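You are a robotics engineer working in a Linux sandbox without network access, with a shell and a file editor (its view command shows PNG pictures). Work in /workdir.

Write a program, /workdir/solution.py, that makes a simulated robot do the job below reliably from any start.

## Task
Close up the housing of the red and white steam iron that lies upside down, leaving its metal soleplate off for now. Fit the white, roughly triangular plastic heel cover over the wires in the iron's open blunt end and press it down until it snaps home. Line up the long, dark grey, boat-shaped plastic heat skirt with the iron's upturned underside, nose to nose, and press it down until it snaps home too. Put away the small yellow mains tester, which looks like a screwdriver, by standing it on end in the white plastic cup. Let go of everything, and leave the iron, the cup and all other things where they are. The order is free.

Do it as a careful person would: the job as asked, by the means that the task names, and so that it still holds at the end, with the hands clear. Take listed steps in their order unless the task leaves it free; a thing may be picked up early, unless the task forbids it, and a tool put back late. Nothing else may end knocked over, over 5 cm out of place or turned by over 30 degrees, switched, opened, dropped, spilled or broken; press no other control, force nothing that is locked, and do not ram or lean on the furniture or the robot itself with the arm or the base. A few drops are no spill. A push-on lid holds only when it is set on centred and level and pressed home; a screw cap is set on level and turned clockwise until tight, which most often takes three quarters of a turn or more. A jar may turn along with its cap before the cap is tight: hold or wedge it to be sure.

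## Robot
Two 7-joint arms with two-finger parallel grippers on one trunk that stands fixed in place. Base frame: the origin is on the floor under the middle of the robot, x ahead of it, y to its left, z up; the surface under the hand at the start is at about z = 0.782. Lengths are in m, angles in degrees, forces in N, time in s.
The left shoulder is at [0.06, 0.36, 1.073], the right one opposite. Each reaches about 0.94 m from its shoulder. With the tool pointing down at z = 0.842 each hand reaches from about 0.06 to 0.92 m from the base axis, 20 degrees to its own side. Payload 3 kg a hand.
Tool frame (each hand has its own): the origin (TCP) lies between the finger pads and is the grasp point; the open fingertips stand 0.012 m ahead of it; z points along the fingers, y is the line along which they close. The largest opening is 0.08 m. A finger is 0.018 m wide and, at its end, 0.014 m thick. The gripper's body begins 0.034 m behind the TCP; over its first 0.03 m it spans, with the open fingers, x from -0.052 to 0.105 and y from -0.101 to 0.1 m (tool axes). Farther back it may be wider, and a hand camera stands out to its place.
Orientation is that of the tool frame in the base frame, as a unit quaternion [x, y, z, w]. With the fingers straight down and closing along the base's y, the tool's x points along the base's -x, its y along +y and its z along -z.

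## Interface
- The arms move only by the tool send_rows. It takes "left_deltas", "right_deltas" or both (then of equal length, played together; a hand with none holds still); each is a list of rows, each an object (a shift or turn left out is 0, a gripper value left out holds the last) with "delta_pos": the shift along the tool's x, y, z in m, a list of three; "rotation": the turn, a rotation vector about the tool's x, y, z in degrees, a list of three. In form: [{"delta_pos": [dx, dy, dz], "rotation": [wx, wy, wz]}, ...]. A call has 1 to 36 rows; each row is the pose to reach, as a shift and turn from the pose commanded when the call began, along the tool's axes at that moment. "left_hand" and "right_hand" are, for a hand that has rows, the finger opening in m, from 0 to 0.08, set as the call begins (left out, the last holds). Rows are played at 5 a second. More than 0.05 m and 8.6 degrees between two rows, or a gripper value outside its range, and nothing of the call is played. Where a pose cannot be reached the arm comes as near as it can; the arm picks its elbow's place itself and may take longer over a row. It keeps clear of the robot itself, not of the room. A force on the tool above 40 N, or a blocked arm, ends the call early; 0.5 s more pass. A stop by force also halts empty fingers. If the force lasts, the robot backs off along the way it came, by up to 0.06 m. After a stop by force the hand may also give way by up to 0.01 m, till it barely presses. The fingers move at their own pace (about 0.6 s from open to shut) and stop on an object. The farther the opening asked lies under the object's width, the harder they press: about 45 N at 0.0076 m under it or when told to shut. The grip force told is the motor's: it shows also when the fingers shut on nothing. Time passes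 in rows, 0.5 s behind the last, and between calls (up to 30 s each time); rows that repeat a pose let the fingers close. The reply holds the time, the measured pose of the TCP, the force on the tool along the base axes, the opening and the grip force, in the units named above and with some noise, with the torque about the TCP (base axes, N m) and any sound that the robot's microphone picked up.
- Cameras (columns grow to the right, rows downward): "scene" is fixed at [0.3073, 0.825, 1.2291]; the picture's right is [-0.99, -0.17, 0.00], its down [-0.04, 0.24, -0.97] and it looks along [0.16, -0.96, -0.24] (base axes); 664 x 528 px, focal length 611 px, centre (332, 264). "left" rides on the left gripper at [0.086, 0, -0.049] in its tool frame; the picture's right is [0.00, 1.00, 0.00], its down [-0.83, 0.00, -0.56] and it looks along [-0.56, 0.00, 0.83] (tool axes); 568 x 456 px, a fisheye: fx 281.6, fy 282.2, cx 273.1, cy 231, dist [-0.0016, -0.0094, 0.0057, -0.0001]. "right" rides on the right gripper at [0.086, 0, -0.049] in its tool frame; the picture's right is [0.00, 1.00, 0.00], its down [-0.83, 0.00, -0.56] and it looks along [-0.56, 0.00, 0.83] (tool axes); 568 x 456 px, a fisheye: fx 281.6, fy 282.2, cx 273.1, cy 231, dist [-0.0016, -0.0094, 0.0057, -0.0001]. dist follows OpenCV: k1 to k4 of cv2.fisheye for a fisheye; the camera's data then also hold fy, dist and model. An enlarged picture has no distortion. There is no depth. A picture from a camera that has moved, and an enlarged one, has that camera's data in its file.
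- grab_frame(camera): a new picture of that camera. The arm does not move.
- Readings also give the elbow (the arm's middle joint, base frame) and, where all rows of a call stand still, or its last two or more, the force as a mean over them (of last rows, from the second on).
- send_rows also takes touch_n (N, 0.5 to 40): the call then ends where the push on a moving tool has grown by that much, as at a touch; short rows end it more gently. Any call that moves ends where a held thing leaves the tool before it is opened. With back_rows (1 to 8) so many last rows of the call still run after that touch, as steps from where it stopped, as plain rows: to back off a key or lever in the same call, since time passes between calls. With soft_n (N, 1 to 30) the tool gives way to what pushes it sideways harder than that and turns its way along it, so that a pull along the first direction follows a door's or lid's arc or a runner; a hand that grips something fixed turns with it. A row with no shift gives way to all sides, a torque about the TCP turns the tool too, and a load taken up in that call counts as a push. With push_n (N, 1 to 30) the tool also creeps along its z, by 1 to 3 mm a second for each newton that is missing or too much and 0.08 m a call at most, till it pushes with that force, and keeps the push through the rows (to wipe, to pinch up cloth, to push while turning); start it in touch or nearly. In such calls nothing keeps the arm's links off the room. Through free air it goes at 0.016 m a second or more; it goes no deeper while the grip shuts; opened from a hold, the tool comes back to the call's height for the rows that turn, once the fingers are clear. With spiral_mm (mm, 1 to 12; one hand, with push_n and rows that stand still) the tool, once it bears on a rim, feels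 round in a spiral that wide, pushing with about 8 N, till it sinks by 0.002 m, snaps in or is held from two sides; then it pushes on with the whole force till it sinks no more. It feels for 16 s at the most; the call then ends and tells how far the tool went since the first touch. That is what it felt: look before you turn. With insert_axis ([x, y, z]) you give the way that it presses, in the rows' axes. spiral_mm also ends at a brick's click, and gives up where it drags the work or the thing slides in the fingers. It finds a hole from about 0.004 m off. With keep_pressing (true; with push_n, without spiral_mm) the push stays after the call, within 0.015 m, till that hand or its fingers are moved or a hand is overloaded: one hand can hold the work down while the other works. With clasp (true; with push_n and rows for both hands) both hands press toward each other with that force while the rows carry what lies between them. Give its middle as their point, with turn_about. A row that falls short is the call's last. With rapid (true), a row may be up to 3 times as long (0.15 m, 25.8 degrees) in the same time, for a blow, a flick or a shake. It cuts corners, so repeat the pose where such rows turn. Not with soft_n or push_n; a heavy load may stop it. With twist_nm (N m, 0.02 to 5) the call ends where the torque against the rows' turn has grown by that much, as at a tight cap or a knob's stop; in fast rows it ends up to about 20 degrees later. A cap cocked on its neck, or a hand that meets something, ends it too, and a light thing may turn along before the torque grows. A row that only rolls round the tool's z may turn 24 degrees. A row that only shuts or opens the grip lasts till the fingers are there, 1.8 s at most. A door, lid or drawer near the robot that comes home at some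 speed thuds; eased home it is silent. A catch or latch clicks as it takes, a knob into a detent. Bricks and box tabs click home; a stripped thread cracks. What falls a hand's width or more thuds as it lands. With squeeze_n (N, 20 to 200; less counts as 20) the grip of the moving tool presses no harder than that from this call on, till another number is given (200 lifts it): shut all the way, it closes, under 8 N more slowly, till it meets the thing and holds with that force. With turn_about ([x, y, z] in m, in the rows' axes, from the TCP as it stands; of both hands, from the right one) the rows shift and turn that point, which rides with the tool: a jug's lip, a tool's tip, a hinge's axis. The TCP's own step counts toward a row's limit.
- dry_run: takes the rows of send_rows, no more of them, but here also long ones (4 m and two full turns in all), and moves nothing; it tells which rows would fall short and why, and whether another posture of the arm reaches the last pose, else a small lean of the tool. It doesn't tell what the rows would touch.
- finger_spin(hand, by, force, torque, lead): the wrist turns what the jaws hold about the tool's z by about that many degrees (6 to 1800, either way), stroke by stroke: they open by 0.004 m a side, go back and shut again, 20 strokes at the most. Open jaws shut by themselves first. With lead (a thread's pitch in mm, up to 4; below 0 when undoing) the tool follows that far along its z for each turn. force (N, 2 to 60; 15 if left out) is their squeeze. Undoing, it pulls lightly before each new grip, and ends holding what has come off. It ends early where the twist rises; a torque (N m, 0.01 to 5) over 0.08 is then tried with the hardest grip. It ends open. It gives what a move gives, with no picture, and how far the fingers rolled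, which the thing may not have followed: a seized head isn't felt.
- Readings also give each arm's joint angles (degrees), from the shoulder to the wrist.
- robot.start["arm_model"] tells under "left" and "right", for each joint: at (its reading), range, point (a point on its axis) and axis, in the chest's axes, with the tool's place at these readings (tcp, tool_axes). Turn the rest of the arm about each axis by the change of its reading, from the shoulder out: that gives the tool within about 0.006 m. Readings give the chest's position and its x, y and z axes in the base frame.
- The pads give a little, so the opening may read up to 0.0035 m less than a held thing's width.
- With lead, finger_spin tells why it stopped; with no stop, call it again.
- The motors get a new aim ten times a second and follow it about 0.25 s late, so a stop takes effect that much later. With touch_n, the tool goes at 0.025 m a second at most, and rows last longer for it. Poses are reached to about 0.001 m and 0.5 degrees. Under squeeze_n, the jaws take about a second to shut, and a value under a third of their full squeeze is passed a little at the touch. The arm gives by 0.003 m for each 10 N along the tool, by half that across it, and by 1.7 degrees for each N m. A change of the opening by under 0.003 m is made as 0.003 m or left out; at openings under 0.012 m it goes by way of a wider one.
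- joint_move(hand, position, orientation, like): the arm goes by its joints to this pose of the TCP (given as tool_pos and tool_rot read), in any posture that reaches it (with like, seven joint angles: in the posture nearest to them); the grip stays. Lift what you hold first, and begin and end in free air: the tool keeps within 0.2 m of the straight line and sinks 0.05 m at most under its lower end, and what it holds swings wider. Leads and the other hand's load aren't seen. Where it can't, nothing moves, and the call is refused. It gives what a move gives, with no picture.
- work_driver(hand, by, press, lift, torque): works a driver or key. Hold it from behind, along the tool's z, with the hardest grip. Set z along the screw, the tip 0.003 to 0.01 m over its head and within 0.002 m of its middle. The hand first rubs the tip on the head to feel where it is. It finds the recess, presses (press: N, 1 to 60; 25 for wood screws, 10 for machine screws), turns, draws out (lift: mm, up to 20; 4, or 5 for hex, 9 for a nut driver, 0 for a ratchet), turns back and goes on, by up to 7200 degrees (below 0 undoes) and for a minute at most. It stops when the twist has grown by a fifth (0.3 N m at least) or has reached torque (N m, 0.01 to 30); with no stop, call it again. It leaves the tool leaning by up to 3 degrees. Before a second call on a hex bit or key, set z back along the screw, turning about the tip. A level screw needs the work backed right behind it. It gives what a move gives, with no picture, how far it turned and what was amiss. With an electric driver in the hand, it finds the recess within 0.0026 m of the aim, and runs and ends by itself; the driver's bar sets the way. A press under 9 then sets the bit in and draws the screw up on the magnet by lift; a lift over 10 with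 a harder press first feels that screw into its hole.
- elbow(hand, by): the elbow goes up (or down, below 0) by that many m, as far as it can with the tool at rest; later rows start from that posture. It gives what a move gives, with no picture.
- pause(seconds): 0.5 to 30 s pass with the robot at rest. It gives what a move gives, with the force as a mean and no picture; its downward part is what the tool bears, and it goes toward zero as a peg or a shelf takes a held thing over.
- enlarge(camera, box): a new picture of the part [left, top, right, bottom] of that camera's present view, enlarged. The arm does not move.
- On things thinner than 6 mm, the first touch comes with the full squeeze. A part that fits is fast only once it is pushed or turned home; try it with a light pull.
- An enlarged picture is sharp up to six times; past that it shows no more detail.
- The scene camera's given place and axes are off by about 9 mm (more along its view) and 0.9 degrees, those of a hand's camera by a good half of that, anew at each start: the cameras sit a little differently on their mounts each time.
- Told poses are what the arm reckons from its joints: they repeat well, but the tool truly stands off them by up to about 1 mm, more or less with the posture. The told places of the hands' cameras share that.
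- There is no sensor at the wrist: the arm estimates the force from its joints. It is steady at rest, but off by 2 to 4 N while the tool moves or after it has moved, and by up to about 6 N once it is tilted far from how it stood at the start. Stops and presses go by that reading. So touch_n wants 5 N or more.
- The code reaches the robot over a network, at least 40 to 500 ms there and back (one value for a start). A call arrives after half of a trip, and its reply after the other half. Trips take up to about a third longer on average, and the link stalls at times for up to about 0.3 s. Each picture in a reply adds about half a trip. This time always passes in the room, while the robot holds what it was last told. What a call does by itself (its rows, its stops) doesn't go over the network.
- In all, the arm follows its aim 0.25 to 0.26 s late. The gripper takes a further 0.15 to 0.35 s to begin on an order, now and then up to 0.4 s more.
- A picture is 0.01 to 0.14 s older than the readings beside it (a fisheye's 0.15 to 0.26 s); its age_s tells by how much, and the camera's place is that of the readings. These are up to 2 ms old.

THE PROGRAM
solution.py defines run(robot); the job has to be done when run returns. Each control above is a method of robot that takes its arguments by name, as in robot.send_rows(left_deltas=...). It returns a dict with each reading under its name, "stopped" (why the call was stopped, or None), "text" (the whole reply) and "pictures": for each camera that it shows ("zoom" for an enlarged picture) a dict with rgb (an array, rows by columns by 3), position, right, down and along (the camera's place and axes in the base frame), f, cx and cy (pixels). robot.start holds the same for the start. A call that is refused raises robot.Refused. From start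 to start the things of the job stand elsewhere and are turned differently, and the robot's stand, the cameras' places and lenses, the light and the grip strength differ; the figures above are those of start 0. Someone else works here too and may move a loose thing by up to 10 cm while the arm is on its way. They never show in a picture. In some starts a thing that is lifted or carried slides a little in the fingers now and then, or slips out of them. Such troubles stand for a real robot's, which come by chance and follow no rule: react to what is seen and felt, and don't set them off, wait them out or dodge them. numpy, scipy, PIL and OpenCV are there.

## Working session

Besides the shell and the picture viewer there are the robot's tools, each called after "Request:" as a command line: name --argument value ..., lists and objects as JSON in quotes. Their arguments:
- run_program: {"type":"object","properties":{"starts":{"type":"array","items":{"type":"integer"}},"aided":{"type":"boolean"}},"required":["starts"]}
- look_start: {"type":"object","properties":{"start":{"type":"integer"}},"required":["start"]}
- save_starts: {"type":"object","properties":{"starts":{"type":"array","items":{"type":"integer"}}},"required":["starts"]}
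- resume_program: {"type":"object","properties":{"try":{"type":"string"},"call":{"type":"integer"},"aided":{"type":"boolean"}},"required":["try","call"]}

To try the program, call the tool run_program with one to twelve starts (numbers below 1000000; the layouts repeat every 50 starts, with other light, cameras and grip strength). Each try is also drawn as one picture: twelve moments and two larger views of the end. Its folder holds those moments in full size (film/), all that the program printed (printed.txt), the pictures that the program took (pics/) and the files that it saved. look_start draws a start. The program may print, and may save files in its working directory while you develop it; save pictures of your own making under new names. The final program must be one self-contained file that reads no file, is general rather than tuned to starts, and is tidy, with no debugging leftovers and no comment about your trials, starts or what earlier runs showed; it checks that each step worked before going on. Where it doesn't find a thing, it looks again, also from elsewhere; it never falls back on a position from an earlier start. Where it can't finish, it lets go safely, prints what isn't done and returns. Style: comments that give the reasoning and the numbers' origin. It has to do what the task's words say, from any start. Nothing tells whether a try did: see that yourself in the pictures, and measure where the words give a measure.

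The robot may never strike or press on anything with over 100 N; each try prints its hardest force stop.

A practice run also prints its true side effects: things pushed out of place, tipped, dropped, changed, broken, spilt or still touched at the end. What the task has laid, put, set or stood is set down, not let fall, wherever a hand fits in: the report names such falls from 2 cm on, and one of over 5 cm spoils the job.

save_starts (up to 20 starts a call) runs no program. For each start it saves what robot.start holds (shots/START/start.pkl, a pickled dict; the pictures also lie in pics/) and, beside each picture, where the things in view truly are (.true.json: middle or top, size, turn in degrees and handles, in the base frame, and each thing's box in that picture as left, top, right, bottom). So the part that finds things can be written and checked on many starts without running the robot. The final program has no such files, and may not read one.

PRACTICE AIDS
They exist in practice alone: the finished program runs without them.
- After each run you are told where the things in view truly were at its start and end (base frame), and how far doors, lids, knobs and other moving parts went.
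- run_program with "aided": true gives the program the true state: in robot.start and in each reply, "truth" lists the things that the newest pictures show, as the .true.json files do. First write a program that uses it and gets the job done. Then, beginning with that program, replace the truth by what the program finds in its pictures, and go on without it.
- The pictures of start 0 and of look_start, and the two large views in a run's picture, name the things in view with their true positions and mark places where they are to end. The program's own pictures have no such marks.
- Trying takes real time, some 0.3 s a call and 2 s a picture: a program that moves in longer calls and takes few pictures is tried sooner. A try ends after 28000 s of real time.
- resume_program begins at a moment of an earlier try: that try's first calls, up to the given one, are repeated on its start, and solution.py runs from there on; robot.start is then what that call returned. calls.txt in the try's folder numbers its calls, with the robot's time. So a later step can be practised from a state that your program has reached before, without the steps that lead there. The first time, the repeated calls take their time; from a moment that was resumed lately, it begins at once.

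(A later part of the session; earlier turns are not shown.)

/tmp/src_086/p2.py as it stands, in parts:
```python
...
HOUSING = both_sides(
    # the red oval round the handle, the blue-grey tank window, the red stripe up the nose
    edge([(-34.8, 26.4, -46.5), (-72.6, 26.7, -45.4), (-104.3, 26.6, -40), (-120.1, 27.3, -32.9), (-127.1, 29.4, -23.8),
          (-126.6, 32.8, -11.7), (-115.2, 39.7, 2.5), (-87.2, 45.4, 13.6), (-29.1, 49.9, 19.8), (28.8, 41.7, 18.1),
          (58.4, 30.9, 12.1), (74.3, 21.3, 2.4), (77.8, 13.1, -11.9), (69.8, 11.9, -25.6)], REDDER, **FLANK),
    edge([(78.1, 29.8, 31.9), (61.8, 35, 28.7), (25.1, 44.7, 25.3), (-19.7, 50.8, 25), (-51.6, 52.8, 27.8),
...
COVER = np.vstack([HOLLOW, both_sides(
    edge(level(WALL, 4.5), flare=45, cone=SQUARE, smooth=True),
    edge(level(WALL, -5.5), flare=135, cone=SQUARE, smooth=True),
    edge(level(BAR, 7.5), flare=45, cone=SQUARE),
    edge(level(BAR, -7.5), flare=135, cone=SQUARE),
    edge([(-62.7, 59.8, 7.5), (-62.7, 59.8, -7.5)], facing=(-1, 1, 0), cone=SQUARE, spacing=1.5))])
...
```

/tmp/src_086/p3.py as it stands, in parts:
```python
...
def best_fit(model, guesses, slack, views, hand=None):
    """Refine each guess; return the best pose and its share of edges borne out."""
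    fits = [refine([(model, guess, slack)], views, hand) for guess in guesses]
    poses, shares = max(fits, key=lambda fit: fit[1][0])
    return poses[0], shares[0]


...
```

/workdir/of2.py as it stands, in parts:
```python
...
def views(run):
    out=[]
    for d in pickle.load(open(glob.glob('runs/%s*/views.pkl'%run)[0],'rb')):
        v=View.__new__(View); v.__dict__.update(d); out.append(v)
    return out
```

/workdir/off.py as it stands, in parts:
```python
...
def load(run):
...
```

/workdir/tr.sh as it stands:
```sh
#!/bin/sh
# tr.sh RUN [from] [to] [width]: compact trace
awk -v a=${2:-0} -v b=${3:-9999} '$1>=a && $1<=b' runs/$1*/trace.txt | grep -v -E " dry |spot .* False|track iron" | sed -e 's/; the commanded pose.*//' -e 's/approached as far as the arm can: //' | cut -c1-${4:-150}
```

Request:
run_program --starts '[114,115,116,117,119,120,121,123,124,126]'

```text
start 114: the program ran to its end; ended at 467 s after 194 calls; force stops 0; side effects: none; picture: runs/086_start114/film.png
truly, at the start (base frame, m): steam iron housing middle [0.901, -0.066, 0.867], turned 66.0 degrees; yellow mains tester middle [0.486, -0.13, 0.788], turned -90.0 degrees; plastic cup middle [0.329, -0.091, 0.83], turned -32.0 degrees; bit case lid middle [0.779, 0.1, 0.819], turned to -0.0 degrees (shut 0.0, open 165.0); red steam seal middle [0.733, 0.062, 0.809], turned -90.0 degrees; iron heel cover middle [0.541, 0.099, 0.789], turned -56.0 degrees; screwdriver bit case middle [0.776, 0.108, 0.81], turned -63.0 degrees; iron heat skirt middle [0.882, -0.034, 0.941], turned 57.0 degrees; large fibre router front antenna middle [0.814, 0.371, 0.838], turned to 4.4 degrees (shut 4.0, open 95.0); black rag middle [0.676, -0.425, 0.799], its own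 corners [[0.662, -0.26, 0.785], [0.586, -0.575, 0.785], [0.706, -0.574, 0.785], [0.779, -0.282, 0.809]], 56% lying open; large fibre router middle [0.885, 0.296, 0.831], turned -40.0 degrees; large fibre router back antenna middle [0.974, 0.13, 0.87], turned to 17.7 degrees (shut 18.0, open 95.0); power adapter box middle [0.88, 0.302, 0.797], turned -40.0 degrees; steel spring clip middle [0.793, -0.41, 0.808], turned -148.0 degrees; white fan capacitor middle [0.809, -0.454, 0.818], turned -36.0 degrees
truly, at the end (base frame, m): steam iron housing middle [0.902, -0.065, 0.867], turned 66.0 degrees; yellow mains tester middle [0.342, -0.079, 0.848], turned 60.0 degrees; plastic cup middle [0.329, -0.091, 0.83], turned -32.0 degrees; black rag middle [0.676, -0.425, 0.799], its own corners [[0.662, -0.26, 0.785], [0.586, -0.575, 0.785], [0.706, -0.574, 0.785], [0.779, -0.282, 0.809]], 56% lying open; fan motor shaft middle [0.789, -0.644, 0.913], turned to -0.0 degrees (shut 0.0, open 360.0); large fibre router front antenna middle [0.814, 0.371, 0.838], turned to 4.4 degrees (shut 4.0, open 95.0); white fan capacitor middle [0.809, -0.454, 0.818], turned -36.0 degrees; steel spring clip middle [0.793, -0.41, 0.808], turned -148.0 degrees; small screw middle [0.776, -0.327, 0.809], turned -140.0 degrees; pliers handle middle [0.822, -0.364, 0.812], turned to 0.0 degrees (shut 0.0, open 32.0); red pliers middle [0.837, -0.376, 0.813], turned 38.0 degrees; iron heel cover middle [0.836, -0.196, 0.869], turned 66.0 degrees; small screw middle [0.838, -0.464, 0.809], turned -170.0 degrees
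truly, parts that move: bit case lid turns from 0 (shut) to 165 (open) degrees: -0 at the start, -0 to -0 on the way, -0 at the end; large fibre router front antenna turns from 4 (shut) to 95 (open) degrees: 4.4 at the start, 4.4 to 4.4 on the way, 4.4 at the end; large fibre router back antenna turns from 18 (shut) to 95 (open) degrees: 17.7 at the start, 17.7 to 17.7 on the way, 17.7 at the end; fan motor shaft turns from 0 (shut) to 360 (open) degrees: -0 at the start, -0 to -0 on the way, -0 at the end; pliers handle turns from 0 (shut) to 32 (open) degrees: 0 at the start, 0 to 0 on the way, 0 at the end; skirt's neutral contact slides from 0 (shut) to 2 (open) mm: -0 at the start, -0 to -0 on the way, -0 at the end; skirt's live contact slides from 0 (shut) to 2 (open) mm: -0 at the start, -0 to -0 on the way, -0 at the end; brass terminal screw turns from 0 (shut) to 1080 (open) degrees: 360 at the start, 360 to 360 on the way, 360 at the end
The mains tester is in place.
The heat skirt is in place.
Setback: the heel cover slipped out of the left hand.
Setback: the heel cover slipped out of the left hand.
The heel cover is in place.

start 115: the program ran to its end; ended at 266 s after 137 calls; force stops 0; side effects: none; picture: runs/086_start115/film.png
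truly, at the start (base frame, m): steam iron housing middle [0.901, -0.066, 0.867], turned 66.0 degrees; yellow mains tester middle [0.486, -0.13, 0.788], turned -90.0 degrees; plastic cup middle [0.317, 0.013, 0.83], turned 118.0 degrees; iron heel cover middle [0.541, 0.099, 0.789], turned -56.0 degrees; black rag middle [0.676, -0.425, 0.799], its own corners [[0.662, -0.26, 0.785], [0.586, -0.575, 0.785], [0.706, -0.574, 0.785], [0.779, -0.282, 0.809]], 56% lying open; iron soleplate middle [0.713, -0.135, 0.815], turned 147.0 degrees; red steam seal middle [0.733, 0.062, 0.809], turned -90.0 degrees; steel spring clip middle [0.793, -0.41, 0.808], turned -148.0 degrees; bit case lid middle [0.779, 0.1, 0.819], turned to -0.0 degrees (shut 0.0, open 165.0); pliers handle middle [0.822, -0.364, 0.812], turned to 0.0 degrees (shut 0.0, open 32.0); screwdriver bit case middle [0.776, 0.108, 0.81], turned -63.0 degrees; red pliers middle [0.837, -0.376, 0.813], turned 38.0 degrees; white fan capacitor middle [0.809, -0.454, 0.818], turned -36.0 degrees; long red screwdriver middle [0.783, -0.239, 0.816], turned -87.0 degrees; iron heat skirt middle [0.882, -0.034, 0.941], turned 57.0 degrees
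truly, at the end (base frame, m): steam iron housing middle [0.903, -0.065, 0.867], turned 66.0 degrees; yellow mains tester middle [0.331, 0.023, 0.848], turned 60.0 degrees; plastic cup middle [0.317, 0.013, 0.83], turned 118.0 degrees; black rag middle [0.676, -0.425, 0.799], its own corners [[0.662, -0.26, 0.785], [0.586, -0.575, 0.785], [0.706, -0.574, 0.785], [0.779, -0.282, 0.809]], 56% lying open; fan motor shaft middle [0.789, -0.644, 0.913], turned to -0.0 degrees (shut 0.0, open 360.0); large fibre router front antenna middle [0.814, 0.371, 0.838], turned to 4.4 degrees (shut 4.0, open 95.0); white fan capacitor middle [0.809, -0.454, 0.818], turned -36.0 degrees; steel spring clip middle [0.793, -0.41, 0.808], turned -148.0 degrees; small screw middle [0.776, -0.327, 0.809], turned -140.0 degrees; pliers handle middle [0.822, -0.364, 0.812], turned to 0.0 degrees (shut 0.0, open 32.0); red pliers middle [0.837, -0.376, 0.813], turned 38.0 degrees; small screw middle [0.829, -0.475, 0.809], turned -175.0 degrees; iron heel cover middle [0.836, -0.196, 0.869], turned 66.0 degrees; small screw middle [0.838, -0.464, 0.809], turned -170.0 degrees
truly, parts that move: bit case lid turns from 0 (shut) to 165 (open) degrees: -0 at the start, -0 to -0 on the way, -0 at the end; pliers handle turns from 0 (shut) to 32 (open) degrees: 0 at the start, 0 to 0 on the way, 0 at the end; fan motor shaft turns from 0 (shut) to 360 (open) degrees: -0 at the start, -0 to -0 on the way, -0 at the end; large fibre router front antenna turns from 4 (shut) to 95 (open) degrees: 4.4 at the start, 4.4 to 4.4 on the way, 4.4 at the end; large fibre router back antenna turns from 18 (shut) to 95 (open) degrees: 17.7 at the start, 17.7 to 17.7 on the way, 17.7 at the end; skirt's neutral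 contact slides from 0 (shut) to 2 (open) mm: -0 at the start, -0 to -0 on the way, -0 at the end; skirt's live contact slides from 0 (shut) to 2 (open) mm: -0 at the start, -0 to -0 on the way, -0 at the end; brass terminal screw turns from 0 (shut) to 1080 (open) degrees: 360 at the start, 360 to 360 on the way, 360 at the end
The mains tester is in place.
The heat skirt is in place.
The heel cover is in place.

start 116: the program ran to its end; ended at 311 s after 136 calls; force stops 0; side effects: none; picture: runs/086_start116/film.png
truly, at the start (base frame, m): steam iron housing middle [0.901, -0.066, 0.867], turned 66.0 degrees; yellow mains tester middle [0.486, -0.13, 0.788], turned -90.0 degrees; plastic cup middle [0.376, -0.046, 0.83], turned 5.0 degrees; iron heel cover middle [0.541, 0.099, 0.789], turned -56.0 degrees; black rag middle [0.676, -0.425, 0.799], its own corners [[0.662, -0.26, 0.785], [0.586, -0.575, 0.785], [0.706, -0.574, 0.785], [0.779, -0.282, 0.809]], 56% lying open; bit case lid middle [0.779, 0.1, 0.819], turned to -0.0 degrees (shut 0.0, open 165.0); red steam seal middle [0.733, 0.062, 0.809], turned -90.0 degrees; large fibre router front antenna middle [0.814, 0.371, 0.838], turned to 4.4 degrees (shut 4.0, open 95.0); screwdriver bit case middle [0.776, 0.108, 0.81], turned -63.0 degrees; small screw middle [0.776, -0.327, 0.809], turned -140.0 degrees; steel terminal screw middle [0.767, -0.193, 0.823], turned to 0.0 degrees (shut 0.0, open 1080.0); iron soleplate middle [0.713, -0.135, 0.815], turned 147.0 degrees; large fibre router middle [0.885, 0.296, 0.831], turned -40.0 degrees; steel spring clip middle [0.793, -0.41, 0.808], turned -148.0 degrees; pliers handle middle [0.822, -0.365, 0.812], turned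 to 0.0 degrees (shut 0.0, open 32.0)
truly, at the end (base frame, m): steam iron housing middle [0.902, -0.065, 0.867], turned 65.0 degrees; yellow mains tester middle [0.389, -0.036, 0.848], turned 60.0 degrees; plastic cup middle [0.376, -0.046, 0.83], turned 5.0 degrees; black rag middle [0.676, -0.425, 0.799], its own corners [[0.662, -0.26, 0.785], [0.586, -0.575, 0.785], [0.706, -0.574, 0.785], [0.779, -0.282, 0.809]], 56% lying open; fan motor shaft middle [0.789, -0.644, 0.913], turned to -0.0 degrees (shut 0.0, open 360.0); large fibre router front antenna middle [0.814, 0.371, 0.838], turned to 4.4 degrees (shut 4.0, open 95.0); white fan capacitor middle [0.809, -0.455, 0.818], turned -36.0 degrees; steel spring clip middle [0.793, -0.41, 0.808], turned -148.0 degrees; small screw middle [0.776, -0.327, 0.809], turned -140.0 degrees; pliers handle middle [0.822, -0.365, 0.812], turned to 0.0 degrees (shut 0.0, open 32.0); red pliers middle [0.837, -0.377, 0.813], turned 38.0 degrees; iron heel cover middle [0.835, -0.195, 0.869], turned 65.0 degrees; small screw middle [0.838, -0.464, 0.809], turned -170.0 degrees
truly, parts that move: bit case lid turns from 0 (shut) to 165 (open) degrees: -0 at the start, -0 to -0 on the way, -0 at the end; large fibre router front antenna turns from 4 (shut) to 95 (open) degrees: 4.4 at the start, 4.4 to 4.4 on the way, 4.4 at the end; steel terminal screw turns from 0 (shut) to 1080 (open) degrees: 0 at the start, 0 to 0 on the way, 0 at the end; pliers handle turns from 0 (shut) to 32 (open) degrees: 0 at the start, 0 to 0 on the way, 0 at the end; fan motor shaft turns from 0 (shut) to 360 (open) degrees: -0 at the start, -0 to -0 on the way, -0 at the end; skirt's neutral contact slides from 0 (shut) to 2 (open) mm: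 -0 at the start, -0 to -0 on the way, -0 at the end; skirt's live contact slides from 0 (shut) to 2 (open) mm: -0 at the start, -0 to -0 on the way, -0 at the end; brass terminal screw turns from 0 (shut) to 1080 (open) degrees: 360 at the start, 360 to 360 on the way, 360 at the end
The mains tester is in place.
The heat skirt is in place.
The heel cover is in place.

start 117: the program ran to its end; ended at 423 s after 209 calls; force stops 0; side effects: none; picture: runs/086_start117/film.png
truly, at the start (base frame, m): steam iron housing middle [0.901, -0.066, 0.867], turned 66.0 degrees; yellow mains tester middle [0.486, -0.13, 0.788], turned -90.0 degrees; plastic cup middle [0.327, -0.074, 0.83], turned -89.0 degrees; iron heel cover middle [0.541, 0.099, 0.789], turned -56.0 degrees; black rag middle [0.676, -0.425, 0.799], its own corners [[0.662, -0.26, 0.785], [0.586, -0.575, 0.785], [0.706, -0.574, 0.785], [0.779, -0.282, 0.809]], 56% lying open; iron soleplate middle [0.713, -0.135, 0.815], turned 147.0 degrees; steel spring clip middle [0.793, -0.41, 0.808], turned -148.0 degrees; red steam seal middle [0.733, 0.062, 0.809], turned -90.0 degrees; pliers handle middle [0.822, -0.364, 0.812], turned to 0.0 degrees (shut 0.0, open 32.0); white fan capacitor middle [0.809, -0.454, 0.818], turned -36.0 degrees; bit case lid middle [0.779, 0.1, 0.819], turned to -0.0 degrees (shut 0.0, open 165.0); red pliers middle [0.837, -0.376, 0.813], turned 38.0 degrees; screwdriver bit case middle [0.776, 0.108, 0.81], turned -63.0 degrees; long red screwdriver middle [0.783, -0.239, 0.816], turned -87.0 degrees; small screw middle [0.831, -0.456, 0.809], turned -5.0 degrees; fan canopy middle [0.877, -0.451, 0.841], turned -162.0 degrees
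truly, at the end (base frame, m): steam iron housing middle [0.901, -0.065, 0.867], turned 66.0 degrees; yellow mains tester middle [0.341, -0.063, 0.848], turned 60.0 degrees; plastic cup middle [0.327, -0.074, 0.83], turned -89.0 degrees; black rag middle [0.676, -0.425, 0.799], its own corners [[0.662, -0.26, 0.785], [0.586, -0.575, 0.785], [0.706, -0.574, 0.785], [0.779, -0.282, 0.809]], 56% lying open; fan motor shaft middle [0.789, -0.644, 0.913], turned to -0.0 degrees (shut 0.0, open 360.0); large fibre router front antenna middle [0.814, 0.371, 0.838], turned to 4.4 degrees (shut 4.0, open 95.0); white fan capacitor middle [0.809, -0.454, 0.818], turned -36.0 degrees; steel spring clip middle [0.793, -0.41, 0.808], turned -148.0 degrees; small screw middle [0.776, -0.327, 0.809], turned -140.0 degrees; pliers handle middle [0.822, -0.364, 0.812], turned to 0.0 degrees (shut 0.0, open 32.0); small screw middle [0.831, -0.456, 0.809], turned -5.0 degrees; red pliers middle [0.837, -0.376, 0.813], turned 38.0 degrees; iron heel cover middle [0.835, -0.196, 0.869], turned 66.0 degrees; small screw middle [0.838, -0.464, 0.809], turned -170.0 degrees
truly, parts that move: pliers handle turns from 0 (shut) to 32 (open) degrees: 0 at the start, 0 to 0 on the way, 0 at the end; bit case lid turns from 0 (shut) to 165 (open) degrees: -0 at the start, -0 to -0 on the way, -0 at the end; fan motor shaft turns from 0 (shut) to 360 (open) degrees: -0 at the start, -0 to -0 on the way, -0 at the end; large fibre router front antenna turns from 4 (shut) to 95 (open) degrees: 4.4 at the start, 4.4 to 4.4 on the way, 4.4 at the end; large fibre router back antenna turns from 18 (shut) to 95 (open) degrees: 17.7 at the start, 17.7 to 17.7 on the way, 17.7 at the end; skirt's neutral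 contact slides from 0 (shut) to 2 (open) mm: -0 at the start, -0 to -0 on the way, -0 at the end; skirt's live contact slides from 0 (shut) to 2 (open) mm: -0 at the start, -0 to -0 on the way, -0 at the end; brass terminal screw turns from 0 (shut) to 1080 (open) degrees: 360 at the start, 360 to 360 on the way, 360 at the end
Setback: the mains tester slipped out of the right hand.
Setback: the mains tester slipped out of the right hand.
The mains tester is in place.
The heat skirt is in place.
Setback: the heel cover slipped out of the left hand.
The heel cover is in place.

start 119: the program ran to its end; ended at 298 s after 142 calls; force stops 0; side effects: none; picture: runs/086_start119/film.png
truly, at the start (base frame, m): steam iron housing middle [0.901, -0.066, 0.867], turned 66.0 degrees; yellow mains tester middle [0.486, -0.13, 0.788], turned -90.0 degrees; plastic cup middle [0.327, -0.012, 0.83], turned 24.0 degrees; iron soleplate middle [0.713, -0.135, 0.815], turned 147.0 degrees; iron heel cover middle [0.541, 0.099, 0.789], turned -56.0 degrees; black rag middle [0.676, -0.425, 0.799], its own corners [[0.662, -0.26, 0.785], [0.586, -0.575, 0.785], [0.706, -0.574, 0.785], [0.779, -0.282, 0.809]], 56% lying open; bit case lid middle [0.779, 0.1, 0.819], turned to -0.0 degrees (shut 0.0, open 165.0); large fibre router front antenna middle [0.814, 0.371, 0.838], turned to 4.4 degrees (shut 4.0, open 95.0); red steam seal middle [0.733, 0.062, 0.809], turned -90.0 degrees; screwdriver bit case middle [0.776, 0.108, 0.81], turned -63.0 degrees; iron heat skirt middle [0.882, -0.034, 0.941], turned 57.0 degrees
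truly, at the end (base frame, m): steam iron housing middle [0.901, -0.065, 0.867], turned 66.0 degrees; yellow mains tester middle [0.34, -0.003, 0.848], turned 60.0 degrees; plastic cup middle [0.327, -0.012, 0.83], turned 24.0 degrees; black rag middle [0.676, -0.425, 0.799], its own corners [[0.662, -0.26, 0.785], [0.586, -0.575, 0.785], [0.706, -0.574, 0.785], [0.779, -0.282, 0.809]], 56% lying open; fan motor shaft middle [0.789, -0.644, 0.913], turned to -0.0 degrees (shut 0.0, open 360.0); large fibre router front antenna middle [0.814, 0.371, 0.838], turned to 4.4 degrees (shut 4.0, open 95.0); white fan capacitor middle [0.809, -0.455, 0.818], turned -36.0 degrees; steel spring clip middle [0.793, -0.41, 0.808], turned -148.0 degrees; small screw middle [0.776, -0.327, 0.809], turned -140.0 degrees; pliers handle middle [0.822, -0.365, 0.812], turned to 0.0 degrees (shut 0.0, open 32.0); red pliers middle [0.837, -0.377, 0.813], turned 38.0 degrees; iron heel cover middle [0.835, -0.196, 0.869], turned 66.0 degrees; small screw middle [0.838, -0.464, 0.809], turned -170.0 degrees
truly, parts that move: bit case lid turns from 0 (shut) to 165 (open) degrees: -0 at the start, -0 to -0 on the way, -0 at the end; large fibre router front antenna turns from 4 (shut) to 95 (open) degrees: 4.4 at the start, 4.4 to 4.4 on the way, 4.4 at the end; fan motor shaft turns from 0 (shut) to 360 (open) degrees: -0 at the start, -0 to -0 on the way, -0 at the end; pliers handle turns from 0 (shut) to 32 (open) degrees: 0 at the start, 0 to 0 on the way, 0 at the end; large fibre router back antenna turns from 18 (shut) to 95 (open) degrees: 17.7 at the start, 17.7 to 17.7 on the way, 17.7 at the end; skirt's neutral contact slides from 0 (shut) to 2 (open) mm: -0 at the start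, -0 to -0 on the way, -0 at the end; skirt's live contact slides from 0 (shut) to 2 (open) mm: -0 at the start, -0 to -0 on the way, -0 at the end; brass terminal screw turns from 0 (shut) to 1080 (open) degrees: 360 at the start, 360 to 360 on the way, 360 at the end
The mains tester is in place.
The heat skirt is in place.
The heel cover is in place.

start 120: the program ran to its end; ended at 355 s after 157 calls; force stops 0; side effects: none; picture: runs/086_start120/film.png
truly, at the start (base frame, m): steam iron housing middle [0.951, -0.066, 0.867], turned 66.0 degrees; yellow mains tester middle [0.536, -0.13, 0.788], turned -90.0 degrees; plastic cup middle [0.409, -0.019, 0.83], turned -108.0 degrees; iron heel cover middle [0.591, 0.099, 0.789], turned -56.0 degrees; black rag middle [0.726, -0.425, 0.799], its own corners [[0.712, -0.26, 0.785], [0.636, -0.575, 0.785], [0.756, -0.574, 0.785], [0.829, -0.282, 0.809]], 56% lying open; bit case lid middle [0.829, 0.1, 0.819], turned to -0.0 degrees (shut 0.0, open 165.0); red steam seal middle [0.783, 0.062, 0.809], turned -90.0 degrees; screwdriver bit case middle [0.826, 0.108, 0.81], turned -63.0 degrees; large fibre router front antenna middle [0.864, 0.371, 0.838], turned to 4.4 degrees (shut 4.0, open 95.0); iron soleplate middle [0.763, -0.135, 0.815], turned 147.0 degrees; large fibre router middle [0.935, 0.296, 0.831], turned -40.0 degrees; steel spring clip middle [0.843, -0.41, 0.808], turned -148.0 degrees; iron heat skirt middle [0.932, -0.034, 0.941], turned 57.0 degrees; pliers handle middle [0.872, -0.364, 0.812], turned to 0.0 degrees (shut 0.0, open 32.0)
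truly, at the end (base frame, m): steam iron housing middle [0.953, -0.066, 0.867], turned 65.0 degrees; yellow mains tester middle [0.423, -0.01, 0.848], turned 59.0 degrees; plastic cup middle [0.409, -0.019, 0.83], turned -108.0 degrees; black rag middle [0.726, -0.425, 0.799], its own corners [[0.712, -0.26, 0.785], [0.636, -0.575, 0.785], [0.756, -0.574, 0.785], [0.829, -0.282, 0.809]], 56% lying open; fan motor shaft middle [0.839, -0.644, 0.913], turned to -0.0 degrees (shut 0.0, open 360.0); large fibre router front antenna middle [0.864, 0.371, 0.838], turned to 4.4 degrees (shut 4.0, open 95.0); small screw middle [0.826, -0.327, 0.809], turned -140.0 degrees
truly, parts that move: bit case lid turns from 0 (shut) to 165 (open) degrees: -0 at the start, -0 to -0 on the way, -0 at the end; large fibre router front antenna turns from 4 (shut) to 95 (open) degrees: 4.4 at the start, 4.4 to 4.4 on the way, 4.4 at the end; pliers handle turns from 0 (shut) to 32 (open) degrees: 0 at the start, 0 to 0 on the way, 0 at the end; fan motor shaft turns from 0 (shut) to 360 (open) degrees: -0 at the start, -0 to -0 on the way, -0 at the end; skirt's neutral contact slides from 0 (shut) to 2 (open) mm: -0 at the start, -0 to -0 on the way, -0 at the end; skirt's live contact slides from 0 (shut) to 2 (open) mm: -0 at the start, -0 to -0 on the way, -0 at the end; brass terminal screw turns from 0 (shut) to 1080 (open) degrees: 360 at the start, 360 to 360 on the way, 360 at the end; steel terminal screw turns from 0 (shut) to 1080 (open) degrees: 0 at the start, 0 to 0 on the way, 0 at the end
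Setback: the mains tester slipped out of the right hand.
The mains tester is in place.
The heat skirt is in place.
The heel cover is in place.

start 121: the program ran to its end; ended at 336 s after 144 calls; force stops 0; side effects: none; picture: runs/086_start121/film.png
truly, at the start (base frame, m): steam iron housing middle [0.951, -0.066, 0.867], turned 66.0 degrees; yellow mains tester middle [0.536, -0.13, 0.788], turned -90.0 degrees; plastic cup middle [0.391, -0.054, 0.83], turned 63.0 degrees; black rag middle [0.726, -0.425, 0.799], its own corners [[0.712, -0.26, 0.785], [0.636, -0.575, 0.785], [0.756, -0.574, 0.785], [0.829, -0.282, 0.809]], 56% lying open; large fibre router front antenna middle [0.864, 0.371, 0.838], turned to 4.4 degrees (shut 4.0, open 95.0); iron heel cover middle [0.591, 0.099, 0.789], turned -56.0 degrees; bit case lid middle [0.829, 0.1, 0.819], turned to -0.0 degrees (shut 0.0, open 165.0); red steam seal middle [0.783, 0.062, 0.809], turned -90.0 degrees; screwdriver bit case middle [0.826, 0.108, 0.81], turned -63.0 degrees; large fibre router middle [0.935, 0.296, 0.831], turned -40.0 degrees; steel spring clip middle [0.843, -0.41, 0.808], turned -148.0 degrees; iron soleplate middle [0.763, -0.135, 0.815], turned 147.0 degrees; white fan capacitor middle [0.859, -0.454, 0.818], turned -36.0 degrees; pliers handle middle [0.872, -0.364, 0.812], turned to 0.0 degrees (shut 0.0, open 32.0); power adapter box middle [0.93, 0.302, 0.797], turned -40.0 degrees; red pliers middle [0.887, -0.376, 0.813], turned 38.0 degrees
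truly, at the end (base frame, m): steam iron housing middle [0.952, -0.064, 0.867], turned 65.0 degrees; yellow mains tester middle [0.405, -0.043, 0.848], turned 60.0 degrees; plastic cup middle [0.391, -0.054, 0.83], turned 63.0 degrees; black rag middle [0.726, -0.425, 0.799], its own corners [[0.712, -0.26, 0.785], [0.636, -0.575, 0.785], [0.756, -0.574, 0.785], [0.829, -0.282, 0.809]], 56% lying open; fan motor shaft middle [0.839, -0.644, 0.913], turned to -0.0 degrees (shut 0.0, open 360.0); large fibre router front antenna middle [0.864, 0.371, 0.838], turned to 4.4 degrees (shut 4.0, open 95.0); small screw middle [0.826, -0.327, 0.809], turned -140.0 degrees
truly, parts that move: large fibre router front antenna turns from 4 (shut) to 95 (open) degrees: 4.4 at the start, 4.4 to 4.4 on the way, 4.4 at the end; bit case lid turns from 0 (shut) to 165 (open) degrees: -0 at the start, -0 to -0 on the way, -0 at the end; pliers handle turns from 0 (shut) to 32 (open) degrees: 0 at the start, 0 to 0 on the way, 0 at the end; fan motor shaft turns from 0 (shut) to 360 (open) degrees: -0 at the start, -0 to -0 on the way, -0 at the end; skirt's neutral contact slides from 0 (shut) to 2 (open) mm: -0 at the start, -0 to -0 on the way, -0 at the end; skirt's live contact slides from 0 (shut) to 2 (open) mm: -0 at the start, -0 to -0 on the way, -0 at the end; brass terminal screw turns from 0 (shut) to 1080 (open) degrees: 360 at the start, 360 to 360 on the way, 360 at the end; steel terminal screw turns from 0 (shut) to 1080 (open) degrees: 0 at the start, 0 to 0 on the way, 0 at the end
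The mains tester is in place.
The heat skirt is in place.
The heel cover is in place.

start 123: the program ran to its end; ended at 350 s after 170 calls; force stops 0; side effects: none; picture: runs/086_start123/film.png
truly, at the start (base frame, m): steam iron housing middle [0.901, -0.016, 0.867], turned 66.0 degrees; yellow mains tester middle [0.486, -0.08, 0.788], turned -90.0 degrees; plastic cup middle [0.381, 0.078, 0.83], turned -14.0 degrees; iron heel cover middle [0.541, 0.149, 0.789], turned -56.0 degrees; red steam seal middle [0.733, 0.112, 0.809], turned -90.0 degrees; bit case lid middle [0.779, 0.15, 0.819], turned to -0.0 degrees (shut 0.0, open 165.0); screwdriver bit case middle [0.776, 0.158, 0.81], turned -63.0 degrees; steel terminal screw middle [0.767, -0.143, 0.823], turned to 0.0 degrees (shut 0.0, open 1080.0); large fibre router front antenna middle [0.814, 0.421, 0.838], turned to 4.4 degrees (shut 4.0, open 95.0); iron soleplate middle [0.713, -0.085, 0.815], turned 147.0 degrees; brass terminal screw middle [0.789, -0.11, 0.823], turned to 360.0 degrees (shut 0.0, open 1080.0); small screw middle [0.776, -0.277, 0.809], turned -140.0 degrees; iron heat skirt middle [0.882, 0.016, 0.941], turned 57.0 degrees; black rag middle [0.676, -0.375, 0.799], its own corners [[0.662, -0.21, 0.785], [0.586, -0.525, 0.785], [0.706, -0.524, 0.785], [0.779, -0.232, 0.809]], 56% lying open; large fibre router middle [0.885, 0.346, 0.831], turned -40.0 degrees; pliers handle middle [0.822, -0.315, 0.812], turned to 0.0 degrees (shut 0.0, open 32.0)
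truly, at the end (base frame, m): steam iron housing middle [0.901, -0.016, 0.867], turned 66.0 degrees; yellow mains tester middle [0.395, 0.088, 0.848], turned 60.0 degrees; plastic cup middle [0.381, 0.078, 0.83], turned -14.0 degrees; black rag middle [0.676, -0.375, 0.799], its own corners [[0.662, -0.21, 0.785], [0.586, -0.525, 0.785], [0.706, -0.524, 0.785], [0.779, -0.232, 0.809]], 56% lying open; fan motor shaft middle [0.789, -0.594, 0.913], turned to -0.0 degrees (shut 0.0, open 360.0); large fibre router front antenna middle [0.814, 0.421, 0.838], turned to 4.4 degrees (shut 4.0, open 95.0); white fan capacitor middle [0.809, -0.405, 0.818], turned -36.0 degrees; steel spring clip middle [0.793, -0.36, 0.808], turned -148.0 degrees; small screw middle [0.776, -0.277, 0.809], turned -140.0 degrees; ceiling fan motor middle [0.789, -0.594, 0.823], turned -90.0 degrees; small screw middle [0.838, -0.414, 0.809], turned -170.0 degrees; pliers handle middle [0.822, -0.315, 0.812], turned to 0.0 degrees (shut 0.0, open 32.0); fan canopy middle [0.877, -0.401, 0.841], turned -162.0 degrees; red pliers middle [0.837, -0.327, 0.813], turned 38.0 degrees
truly, parts that move: bit case lid turns from 0 (shut) to 165 (open) degrees: -0 at the start, -0 to -0 on the way, -0 at the end; steel terminal screw turns from 0 (shut) to 1080 (open) degrees: 0 at the start, 0 to 0 on the way, 0 at the end; large fibre router front antenna turns from 4 (shut) to 95 (open) degrees: 4.4 at the start, 4.4 to 4.4 on the way, 4.4 at the end; brass terminal screw turns from 0 (shut) to 1080 (open) degrees: 360 at the start, 360 to 360 on the way, 360 at the end; pliers handle turns from 0 (shut) to 32 (open) degrees: 0 at the start, 0 to 0 on the way, 0 at the end; fan motor shaft turns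 from 0 (shut) to 360 (open) degrees: -0 at the start, -0 to -0 on the way, -0 at the end; skirt's neutral contact slides from 0 (shut) to 2 (open) mm: -0 at the start, -0 to -0 on the way, -0 at the end; skirt's live contact slides from 0 (shut) to 2 (open) mm: -0 at the start, -0 to -0 on the way, -0 at the end
The mains tester is in place.
The heat skirt is in place.
Setback: the heel cover slipped out of the left hand.
The heel cover is in place.

start 124: the program ran to its end; ended at 335 s after 138 calls; force stops 0; side effects: none; picture: runs/086_start124/film.png
truly, at the start (base frame, m): steam iron housing middle [0.901, -0.066, 0.867], turned 66.0 degrees; yellow mains tester middle [0.486, -0.13, 0.788], turned -90.0 degrees; plastic cup middle [0.293, -0.113, 0.83], turned -35.0 degrees; iron heel cover middle [0.541, 0.099, 0.789], turned -56.0 degrees; red steam seal middle [0.733, 0.062, 0.809], turned -90.0 degrees; bit case lid middle [0.779, 0.1, 0.819], turned to -0.0 degrees (shut 0.0, open 165.0); screwdriver bit case middle [0.776, 0.108, 0.81], turned -63.0 degrees; large fibre router front antenna middle [0.814, 0.371, 0.838], turned to 4.4 degrees (shut 4.0, open 95.0); large fibre router middle [0.885, 0.296, 0.831], turned -40.0 degrees; power adapter box middle [0.88, 0.302, 0.797], turned -40.0 degrees
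truly, at the end (base frame, m): steam iron housing middle [0.902, -0.065, 0.867], turned 66.0 degrees; yellow mains tester middle [0.306, -0.1, 0.848], turned 61.0 degrees; plastic cup middle [0.293, -0.113, 0.83], turned -34.0 degrees; black rag middle [0.676, -0.425, 0.799], its own corners [[0.662, -0.26, 0.785], [0.586, -0.575, 0.785], [0.706, -0.574, 0.785], [0.779, -0.282, 0.809]], 56% lying open; fan motor shaft middle [0.789, -0.644, 0.913], turned to -0.0 degrees (shut 0.0, open 360.0); large fibre router front antenna middle [0.814, 0.371, 0.838], turned to 4.4 degrees (shut 4.0, open 95.0); white fan capacitor middle [0.809, -0.455, 0.818], turned -36.0 degrees; steel spring clip middle [0.793, -0.41, 0.808], turned -148.0 degrees; small screw middle [0.776, -0.327, 0.809], turned -140.0 degrees; pliers handle middle [0.822, -0.365, 0.812], turned to 0.0 degrees (shut 0.0, open 32.0); red pliers middle [0.837, -0.377, 0.813], turned 38.0 degrees; iron heel cover middle [0.836, -0.196, 0.869], turned 66.0 degrees; small screw middle [0.838, -0.464, 0.809], turned -170.0 degrees
truly, parts that move: bit case lid turns from 0 (shut) to 165 (open) degrees: -0 at the start, -0 to -0 on the way, -0 at the end; large fibre router front antenna turns from 4 (shut) to 95 (open) degrees: 4.4 at the start, 4.4 to 4.4 on the way, 4.4 at the end; fan motor shaft turns from 0 (shut) to 360 (open) degrees: -0 at the start, -0 to -0 on the way, -0 at the end; pliers handle turns from 0 (shut) to 32 (open) degrees: 0 at the start, 0 to 0 on the way, 0 at the end; skirt's neutral contact slides from 0 (shut) to 2 (open) mm: -0 at the start, -0 to -0 on the way, -0 at the end; large fibre router back antenna turns from 18 (shut) to 95 (open) degrees: 17.7 at the start, 17.7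 to 17.7 on the way, 17.7 at the end; skirt's live contact slides from 0 (shut) to 2 (open) mm: -0 at the start, -0 to -0 on the way, -0 at the end; brass terminal screw turns from 0 (shut) to 1080 (open) degrees: 360 at the start, 360 to 360 on the way, 360 at the end
The mains tester is in place.
The heat skirt is in place.
The heel cover is in place.

start 126: the program ran to its end; ended at 287 s after 142 calls; force stops 0; side effects: none; picture: runs/086_start126/film.png
truly, at the start (base frame, m): steam iron housing middle [0.901, -0.016, 0.867], turned 66.0 degrees; yellow mains tester middle [0.486, -0.08, 0.788], turned -90.0 degrees; plastic cup middle [0.3, -0.047, 0.83], turned 91.0 degrees; iron heel cover middle [0.541, 0.149, 0.789], turned -56.0 degrees; black rag middle [0.676, -0.375, 0.799], its own corners [[0.662, -0.21, 0.785], [0.586, -0.525, 0.785], [0.706, -0.524, 0.785], [0.779, -0.232, 0.809]], 56% lying open; iron soleplate middle [0.713, -0.085, 0.815], turned 147.0 degrees; bit case lid middle [0.779, 0.15, 0.819], turned to -0.0 degrees (shut 0.0, open 165.0); red steam seal middle [0.733, 0.112, 0.809], turned -90.0 degrees; large fibre router front antenna middle [0.814, 0.421, 0.838], turned to 4.4 degrees (shut 4.0, open 95.0); screwdriver bit case middle [0.776, 0.158, 0.81], turned -63.0 degrees; steel spring clip middle [0.793, -0.36, 0.808], turned -148.0 degrees; pliers handle middle [0.822, -0.315, 0.812], turned to 0.0 degrees (shut 0.0, open 32.0); large fibre router middle [0.885, 0.346, 0.831], turned -40.0 degrees; red pliers middle [0.837, -0.327, 0.813], turned 38.0 degrees; white fan capacitor middle [0.809, -0.405, 0.818], turned -36.0 degrees; long red screwdriver middle [0.783, -0.189, 0.816],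 turned -87.0 degrees
truly, at the end (base frame, m): steam iron housing middle [0.901, -0.017, 0.867], turned 66.0 degrees; yellow mains tester middle [0.314, -0.035, 0.848], turned 59.0 degrees; plastic cup middle [0.3, -0.047, 0.83], turned 91.0 degrees; black rag middle [0.676, -0.375, 0.799], its own corners [[0.662, -0.21, 0.785], [0.586, -0.525, 0.785], [0.706, -0.524, 0.785], [0.779, -0.232, 0.809]], 56% lying open; fan motor shaft middle [0.789, -0.594, 0.913], turned to -0.0 degrees (shut 0.0, open 360.0); large fibre router front antenna middle [0.814, 0.421, 0.838], turned to 4.4 degrees (shut 4.0, open 95.0); white fan capacitor middle [0.809, -0.405, 0.818], turned -36.0 degrees; steel spring clip middle [0.793, -0.36, 0.808], turned -148.0 degrees; small screw middle [0.776, -0.277, 0.809], turned -140.0 degrees; ceiling fan motor middle [0.789, -0.594, 0.823], turned -90.0 degrees; pliers handle middle [0.822, -0.315, 0.812], turned to 0.0 degrees (shut 0.0, open 32.0); small screw middle [0.838, -0.414, 0.809], turned -170.0 degrees
truly, parts that move: bit case lid turns from 0 (shut) to 165 (open) degrees: -0 at the start, -0 to -0 on the way, -0 at the end; large fibre router front antenna turns from 4 (shut) to 95 (open) degrees: 4.4 at the start, 4.4 to 4.4 on the way, 4.4 at the end; pliers handle turns from 0 (shut) to 32 (open) degrees: 0 at the start, 0 to 0 on the way, 0 at the end; fan motor shaft turns from 0 (shut) to 360 (open) degrees: -0 at the start, -0 to -0 on the way, -0 at the end; skirt's neutral contact slides from 0 (shut) to 2 (open) mm: -0 at the start, -0 to -0 on the way, -0 at the end; skirt's live contact slides from 0 (shut) to 2 (open) mm: -0 at the start, -0 to -0 on the way, -0 at the end; brass terminal screw turns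 from 0 (shut) to 1080 (open) degrees: 360 at the start, 360 to 360 on the way, 360 at the end; steel terminal screw turns from 0 (shut) to 1080 (open) degrees: 0 at the start, 0 to 0 on the way, 0 at the end
The mains tester is in place.
The heat skirt is in place.
The heel cover is in place.
```

```bash
cd /workdir; for r in runs/086*; do echo "== $r"; grep -E "heard|press_home|SETBACK|see_on_iron|hold |calibrate" $r/trace.txt | sed -e 's/calibrate .*\] /cal /' | cut -c1-130; done | grep -v "see_on_iron" | cut -c1-110
```

```text
== runs/086_start114
 26  53.2 cal 0.0005534566949692672
100 237.5 ! ['heard: snap']
101 239.1 press_home True [1.9, -1.9, 2.2]
122 292.3 ! ['heard: thud', 'stopped in row 9 (left hand): the held thing left the tool; the commanded pose is
122 292.3 SETBACK the heel cover slipped out of the left hand
141 341.5 SETBACK the heel cover slipped out of the left hand
176 431.2 hold [ 3.1 -0.4 -0.6 -0.6 -0.1 -1. ] [0.81]
187 450.1 ! ['heard: snap']
188 451.6 press_home True [2.3, 2.0, 1.1]
== runs/086_start115
 26  41.2 cal 0.0005106940018323482
 83 161.8 ! ['heard: snap']
 84 162.9 press_home True [-0.4, 3.2, 0.7]
121 240.7 hold [-0.5 -1.  -0.1 -0.1  0.  -0.4] [0.8]
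130 252.2 ! ['heard: snap']
131 253.3 press_home True [-1.2, 1.7, 0.1]
== runs/086_start116
 26  50.4 cal 0.00047501299278882963
 81 187.7 ! ['heard: snap']
 82 189.2 press_home True [1.6, 1.2, 3.6]
119 277.8 hold [ 1.5  0.1 -0.3 -0.2 -0.5  0. ] [0.82]
129 294.0 ! ['heard: snap']
130 295.4 press_home True [0.3, 0.7, 2.3]
== runs/086_start117
 26  42.9 cal 0.00044036206624978633
 35  82.9 SETBACK the mains tester slipped out of the right hand
 55 123.7 SETBACK the mains tester slipped out of the right hand
135 273.4 ! ['heard: snap']
136 274.6 press_home True [0.1, -0.6, 1.8]
157 318.7 SETBACK the heel cover slipped out of the left hand
192 395.2 hold [ 0.8  0.6  0.4 -0.1 -0.6 -0. ] [0.58]
202 408.4 ! ['heard: snap']
203 409.6 press_home True [-0.9, -1.5, 1.1]
== runs/086_start119
 26  46.1 cal 0.0004509395347844453
 88 184.2 ! ['heard: snap']
 89 185.5 press_home True [3.4, 0.6, 2.6]
126 269.0 hold [ 3.8 -0.7 -0.3  0.1 -0.2 -0.1] [0.75]
135 282.2 ! ['heard: snap']
136 283.5 press_home True [2.9, -0.2, 0.4]
== runs/086_start120
 26  50.7 cal 0.0004745338612226927
 35  88.1 SETBACK the mains tester slipped out of the right hand
102 231.9 ! ['heard: snap']
103 233.4 press_home True [0.0, -0.3, 4.5]
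140 322.4 hold [ 6.1  1.1 -0.8 -0.2 -0.1  0.4] [0.74]
150 338.6 ! ['heard: snap']
151 340.1 press_home True [1.3, -0.1, 2.7]
== runs/086_start121
 26  52.5 cal 0.0005738712639872688
 82 199.2 ! ['heard: snap']
 83 200.8 press_home True [0.0, -0.8, 3.6]
120 292.5 hold [ 2.5 -0.9 -0.8 -0.5  0.1 -0.2] [0.76]
138 320.4 ! ['heard: snap']
138 320.4 press_home True [-0.3, -1.2, 2.8]
== runs/086_start123
 26  43.9 cal 0.0006068749553305135
 82 170.0 ! ['heard: snap']
 83 171.2 press_home True [0.6, -1.1, 4.7]
104 216.1 SETBACK the heel cover slipped out of the left hand
152 320.0 hold [ 6.8  0.5  0.1 -0.1 -0.3  0.2] [0.61]
163 334.8 ! ['heard: snap']
164 336.0 press_home True [2.1, -1.1, 1.7]
== runs/086_start124
 26  53.7 cal 0.0005202169555732851
 83 204.8 ! ['heard: snap']
 84 206.3 press_home True [1.0, -2.1, 3.0]
121 299.6 hold [ 0.9 -0.5 -0.3 -0.3 -0.1 -0.3] [0.77]
131 317.3 ! ['heard: snap']
132 318.9 press_home True [2.2, -0.8, 0.6]
== runs/086_start126
 26  44.4 cal 0.0005224077703537022
 86 175.5 ! ['heard: snap']
 87 176.8 press_home True [-1.1, 0.0, 0.3]
124 257.7 hold [ 3.1  0.1  0.  -0.1 -0.3  0.1] [0.66]
135 272.5 ! ['heard: snap']
136 273.8 press_home True [-0.2, -0.2, -0.9]
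```

```bash
cd /workdir; python - <<'EOF'
import glob,re,collections,numpy as np
d=collections.defaultdict(list)
for r in sorted(glob.glob('runs/086*')):
    for l in open(r+'/trace.txt'):
        m=re.match(r'\s*\d+\s+[\d.]+ (track|spot|see_in_hand|spot_fallen) (.*?)\[.*\[([\d., ]+)\]\s*$',l)
        if m:
            sh=[float(x) for x in m[3].split(',')]; d[m[1]+' '+m[2].strip()].append(max(sh))
for k,v in d.items(): print(k,len(v),np.round(np.percentile(v,[0,10,50,100]),2))
EOF
./tr.sh 086_start114 95 999 170
```

```text
spot iron True 10 [0.55 0.62 0.7  0.8 ]
spot cup True 11 [0.39 0.39 0.42 0.72]
spot mains tester True 16 [0.47 0.5  0.56 0.81]
track mains tester 33 [0.57 0.68 0.75 0.83]
track cup 22 [0.54 0.56 0.7  0.79]
see_in_hand right mains tester 10 [0.69 0.7  0.78 0.82]
spot heat skirt True 10 [0.55 0.58 0.62 0.65]
track heat skirt 20 [0.6  0.62 0.67 0.74]
track iron 50 [0.66 0.72 0.79 0.86]
see_in_hand right heat skirt 20 [0.44 0.58 0.63 0.74]
spot heel cover True 10 [0.59 0.62 0.68 0.75]
track heel cover 26 [0.73 0.86 0.92 0.99]
spot_fallen True 4 [0.68 0.72 0.84 0.9 ]
see_in_hand left heel cover 10 [0.67 0.77 0.86 0.93]
see_in_hand right heel cover 10 [0.7  0.71 0.72 0.78]
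100 237.5 ! ['heard: snap']
101 239.1 press_home True [1.9, -1.9, 2.2]
113 266.9 spot heel cover True [540.9  99.3 793.  -37.9   1. ] [0.62, 0.62]
115 273.6 way_to left [2] -1.0
117 278.9 track heel cover [540.1  99.8 792.2 -37.8   1. ] [0.97, 0.87]
119 281.5 track heel cover [540.4 100.2 791.  -37.8   1. ] [0.91, 0.83]
121 289.4 close_on left heel cover 0.0036 [2]
122 292.3 ! ['heard: thud', 'stopped in row 9 (left hand): the held thing left the tool
122 292.3 SETBACK the heel cover slipped out of the left hand
132 313.7 spot_fallen True [559.9  44.7 795.8 -38.3   1. ] [ 0.03 -0.01  1.  ] True [0.88, 0.67, 0.66, 0.55] 
134 323.8 way_to left [2] -1.0
140 339.7 close_on left heel cover 0.0036 [2]
141 341.5 ! ['stopped in row 6 (left hand): the held thing left the tool
141 341.5 SETBACK the heel cover slipped out of the left hand
151 362.8 spot_fallen True [562.5  17.5 795.9 -42.7   1. ] [ 0.03 -0.01  1.  ] True [0.65, 0.68, 0.68, 0.58] 
153 372.7 way_to left [2] -1.0
159 388.3 close_on left heel cover 0.0036 [2]
163 399.9 see_in_hand left heel cover [ 2.2  0.6 -6.2  1.1 -0.8  0.6] [0.67, 0.51]
165 407.1 close_on right heel cover 0.0143 [1]
171 421.8 see_in_hand right heel cover [-0.4 -0.2 -0.6 -0.5 -0.1 -1. ] [0.72]
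176 431.2 hold [ 3.1 -0.4 -0.6 -0.6 -0.1 -1. ] [0.81]
187 450.1 ! ['heard: snap']
188 451.6 press_home True [2.3, 2.0, 1.1]
```

```bash
cd /workdir; cat > /tmp/t13.py <<'EOF'
exec(open('of2.py').read())
import pickle
np.set_printoptions(suppress=True,precision=1,linewidth=200)
FREE=np.array([0.02, 0.02, 0.02, 0.1, 0.1, 0.2])
for r in sorted(glob.glob('runs/086*')+glob.glob('runs/078*')):
    r=r[5:]; V=views(r); st=pickle.load(open('runs/%s/state.pkl'%r,'rb')); s=st[max(st)]; th=s['things']
    out=[]
    for n,M in (('housing',HOUSING),('cover',COVER)):
        T=th[n]['home']
        for _ in range(2): T,sh=best_fit(M,[T],FREE,V[:12])
        out.append(T[2,3]*1000)
    A=[v for v in V if v.tag=='approach' and v.hand=='left' and v.n>80][:2]
    T=st[A[1].n+1]['things']['cover']['pose']; z0=T[2,3]*1000
    for _ in range(2): T,sh=best_fit(COVER,[T],FREE,A,'left')
    sl=[l.split()[5:] for l in open('runs/%s/trace.txt'%r) if 'see_in_hand left' in l]
    print(r,np.array(out+[z0,T[2,3]*1000]),s['arms'][0][0]*1000,s['arms'][1][0][:6]*1000,' '.join(sl[-1][1:5]))
EOF
python /tmp/t13.py
```

```text
078_start102 [867.1 792.2 791.1 791.1] [-0.1  0.3 -5.6 -5.3  1.8  0.7 -0.2  0.1  0.9] [-0.1 -1.5  4.2  0.2 -3.1 -8.3] [ 1.6 0.3 -1.8
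078_start103 [866.2 790.3 789.9 789.7] [-2.7  2.5 -2.5 -1.7  4.1 -0.1 -0.  -0.1 -0.8] [-5.5 -0.6  8.1 -5.3  5.6 -0.2] [ 1. 0.2 -1.5
078_start105 [866.7 790.9 790.2 790.3] [-4.  -2.8 -1.3 -3.2  6.7 -1.4 -0.2 -0.1  0.1] [ 2.9  5.8  3.   6.9 -2.3  5.4] [ 1.6 -0.4 -1.2
078_start106 [865.9 790.  789.6 788.7] [13.   1.4 -6.1  5.1  3.5  1.   0.1  1.3  0.8] [-1.8 -1.9 -1.1 -5.2  2.5  9.1] [ 2.6 0.7 -1.6
078_start108 [866.5 790.6 789.7 790. ] [-1.3 -1.7  0.8  4.5 -7.2 -2.5  0.1  0.1  0.1] [-1.6  2.6 -0.3 -1.1  3.4  2. ] [ 1.4 -0.4 -0.9
078_start109 [866.6 791.3 789.6 789.8] [ 0.5  2.5  7.1 -5.6  7.5  6.2 -0.7  1.5 -0.1] [  8.6  -2.2  -3.4  -5.2  -4.3 -10.9] [ 2.3 -0.6 -3.4
078_start111 [866.5 791.1 793.4 792.1] [-2.   3.3 -5.8  0.3  6.9 -3.4 -0.2  0.  -0. ] [ 0.2 -1.3 -5.4  3.9  2.   3.6] [ 1. -0.8 -1.6
078_start112 [867.3 792.2 790.1 790. ] [-0.8 -1.5  6.8 -2.1  3.6 -0.2  0.6 -0.1  0.8] [-10.    5.1   3.1  -8.4  -0.3   0.5] [ 3.1 1.1 -2.9
086_start114 [867.1 792.9 791.2 791.1] [ 2.   2.4 -0.5  8.  -1.6  7.1 -0.2  0.2  0.4] [-5.  -1.1 -0.3 -4.5  9.7 -5.9] [ 2.2 0.6 -6.2
086_start115 [866.2 791.1 790.6 789.1] [ 3.1  2.2 -6.6 -3.2  4.3  1.9 -0.1  0.3  0.9] [-0.1  1.4 -1.  11.7 -0.5 -1.2] [ 2.7 -0.4 -1.6
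086_start116 [866.1 790.  789.  789. ] [-7.1  0.6 -0.1  5.4 -7.7  5.9 -0.5 -0.1 -0.4] [ 0.3 -4.9  1.4  3.6  2.8 -1.1] [ 1.6 -0.5 -0.4
086_start117 [866.2 790.1 789.3 789.5] [-6.  -2.9 -3.  -2.3  3.7 -2.3  0.4  0.6 -0.9] [ 2.  -2.5 -9.2  1.2 -4.   1. ] [ 2.5 0.5 -5.6
086_start119 [867.1 791.6 790.9 789.9] [ 3.2 -1.1 -1.1 -4.2 -0.3 -1.9  0.3 -2.1  0.3] [-0.9  8.4 -1.9  8.1 -2.2  1.5] [-0.1 0.1 -1.2 0.4
086_start120 [867.1 792.2 789.8 789.6] [-2.5  4.7 -4.9  4.9  9.9  5.9  0.   0.1 -0.4] [ 4.5  0.3  3.4  0.1 -4.8 -2.8] [ 2.6 -0.5 -4.
086_start121 [865.  790.  788.9 787.9] [ 4.7 -3.8  3.1  4.4  6.  -1.5 -0.4  0.5 -0.2] [ 5.5  0.6 -6.9  1.3 -1.   5.7] [ 1.6 -0.3 -0.9
086_start123 [865.3 792.3 790.7 790.8] [-4.6  2.   0.6  2.3 -4.7 -1.  -0.  -0.8  0.5] [ 6.8 -2.1 -9.2 -1.1 -0.4  2.9] [ 1.8 0.1 -5.2
086_start124 [867.1 790.7 789.7 790.3] [-2.5 -1.7 10.3 -0.8 -5.7 -0.6 -0.2  0.4  0.2] [-1.4  4.3 -3.6 -2.3 -9.2  5.2] [ 1.8 -0.3 -0.8
086_start126 [865.6 792.7 790.4 790.5] [-3.4 -0.8 -5.4 -4.4  8.9  2.9  0.1 -0.3 -0.4] [ 2.3  4.2 -0.4 -0.5 -6.3 -2.6] [ 1.5 -0.7 -1.6
```

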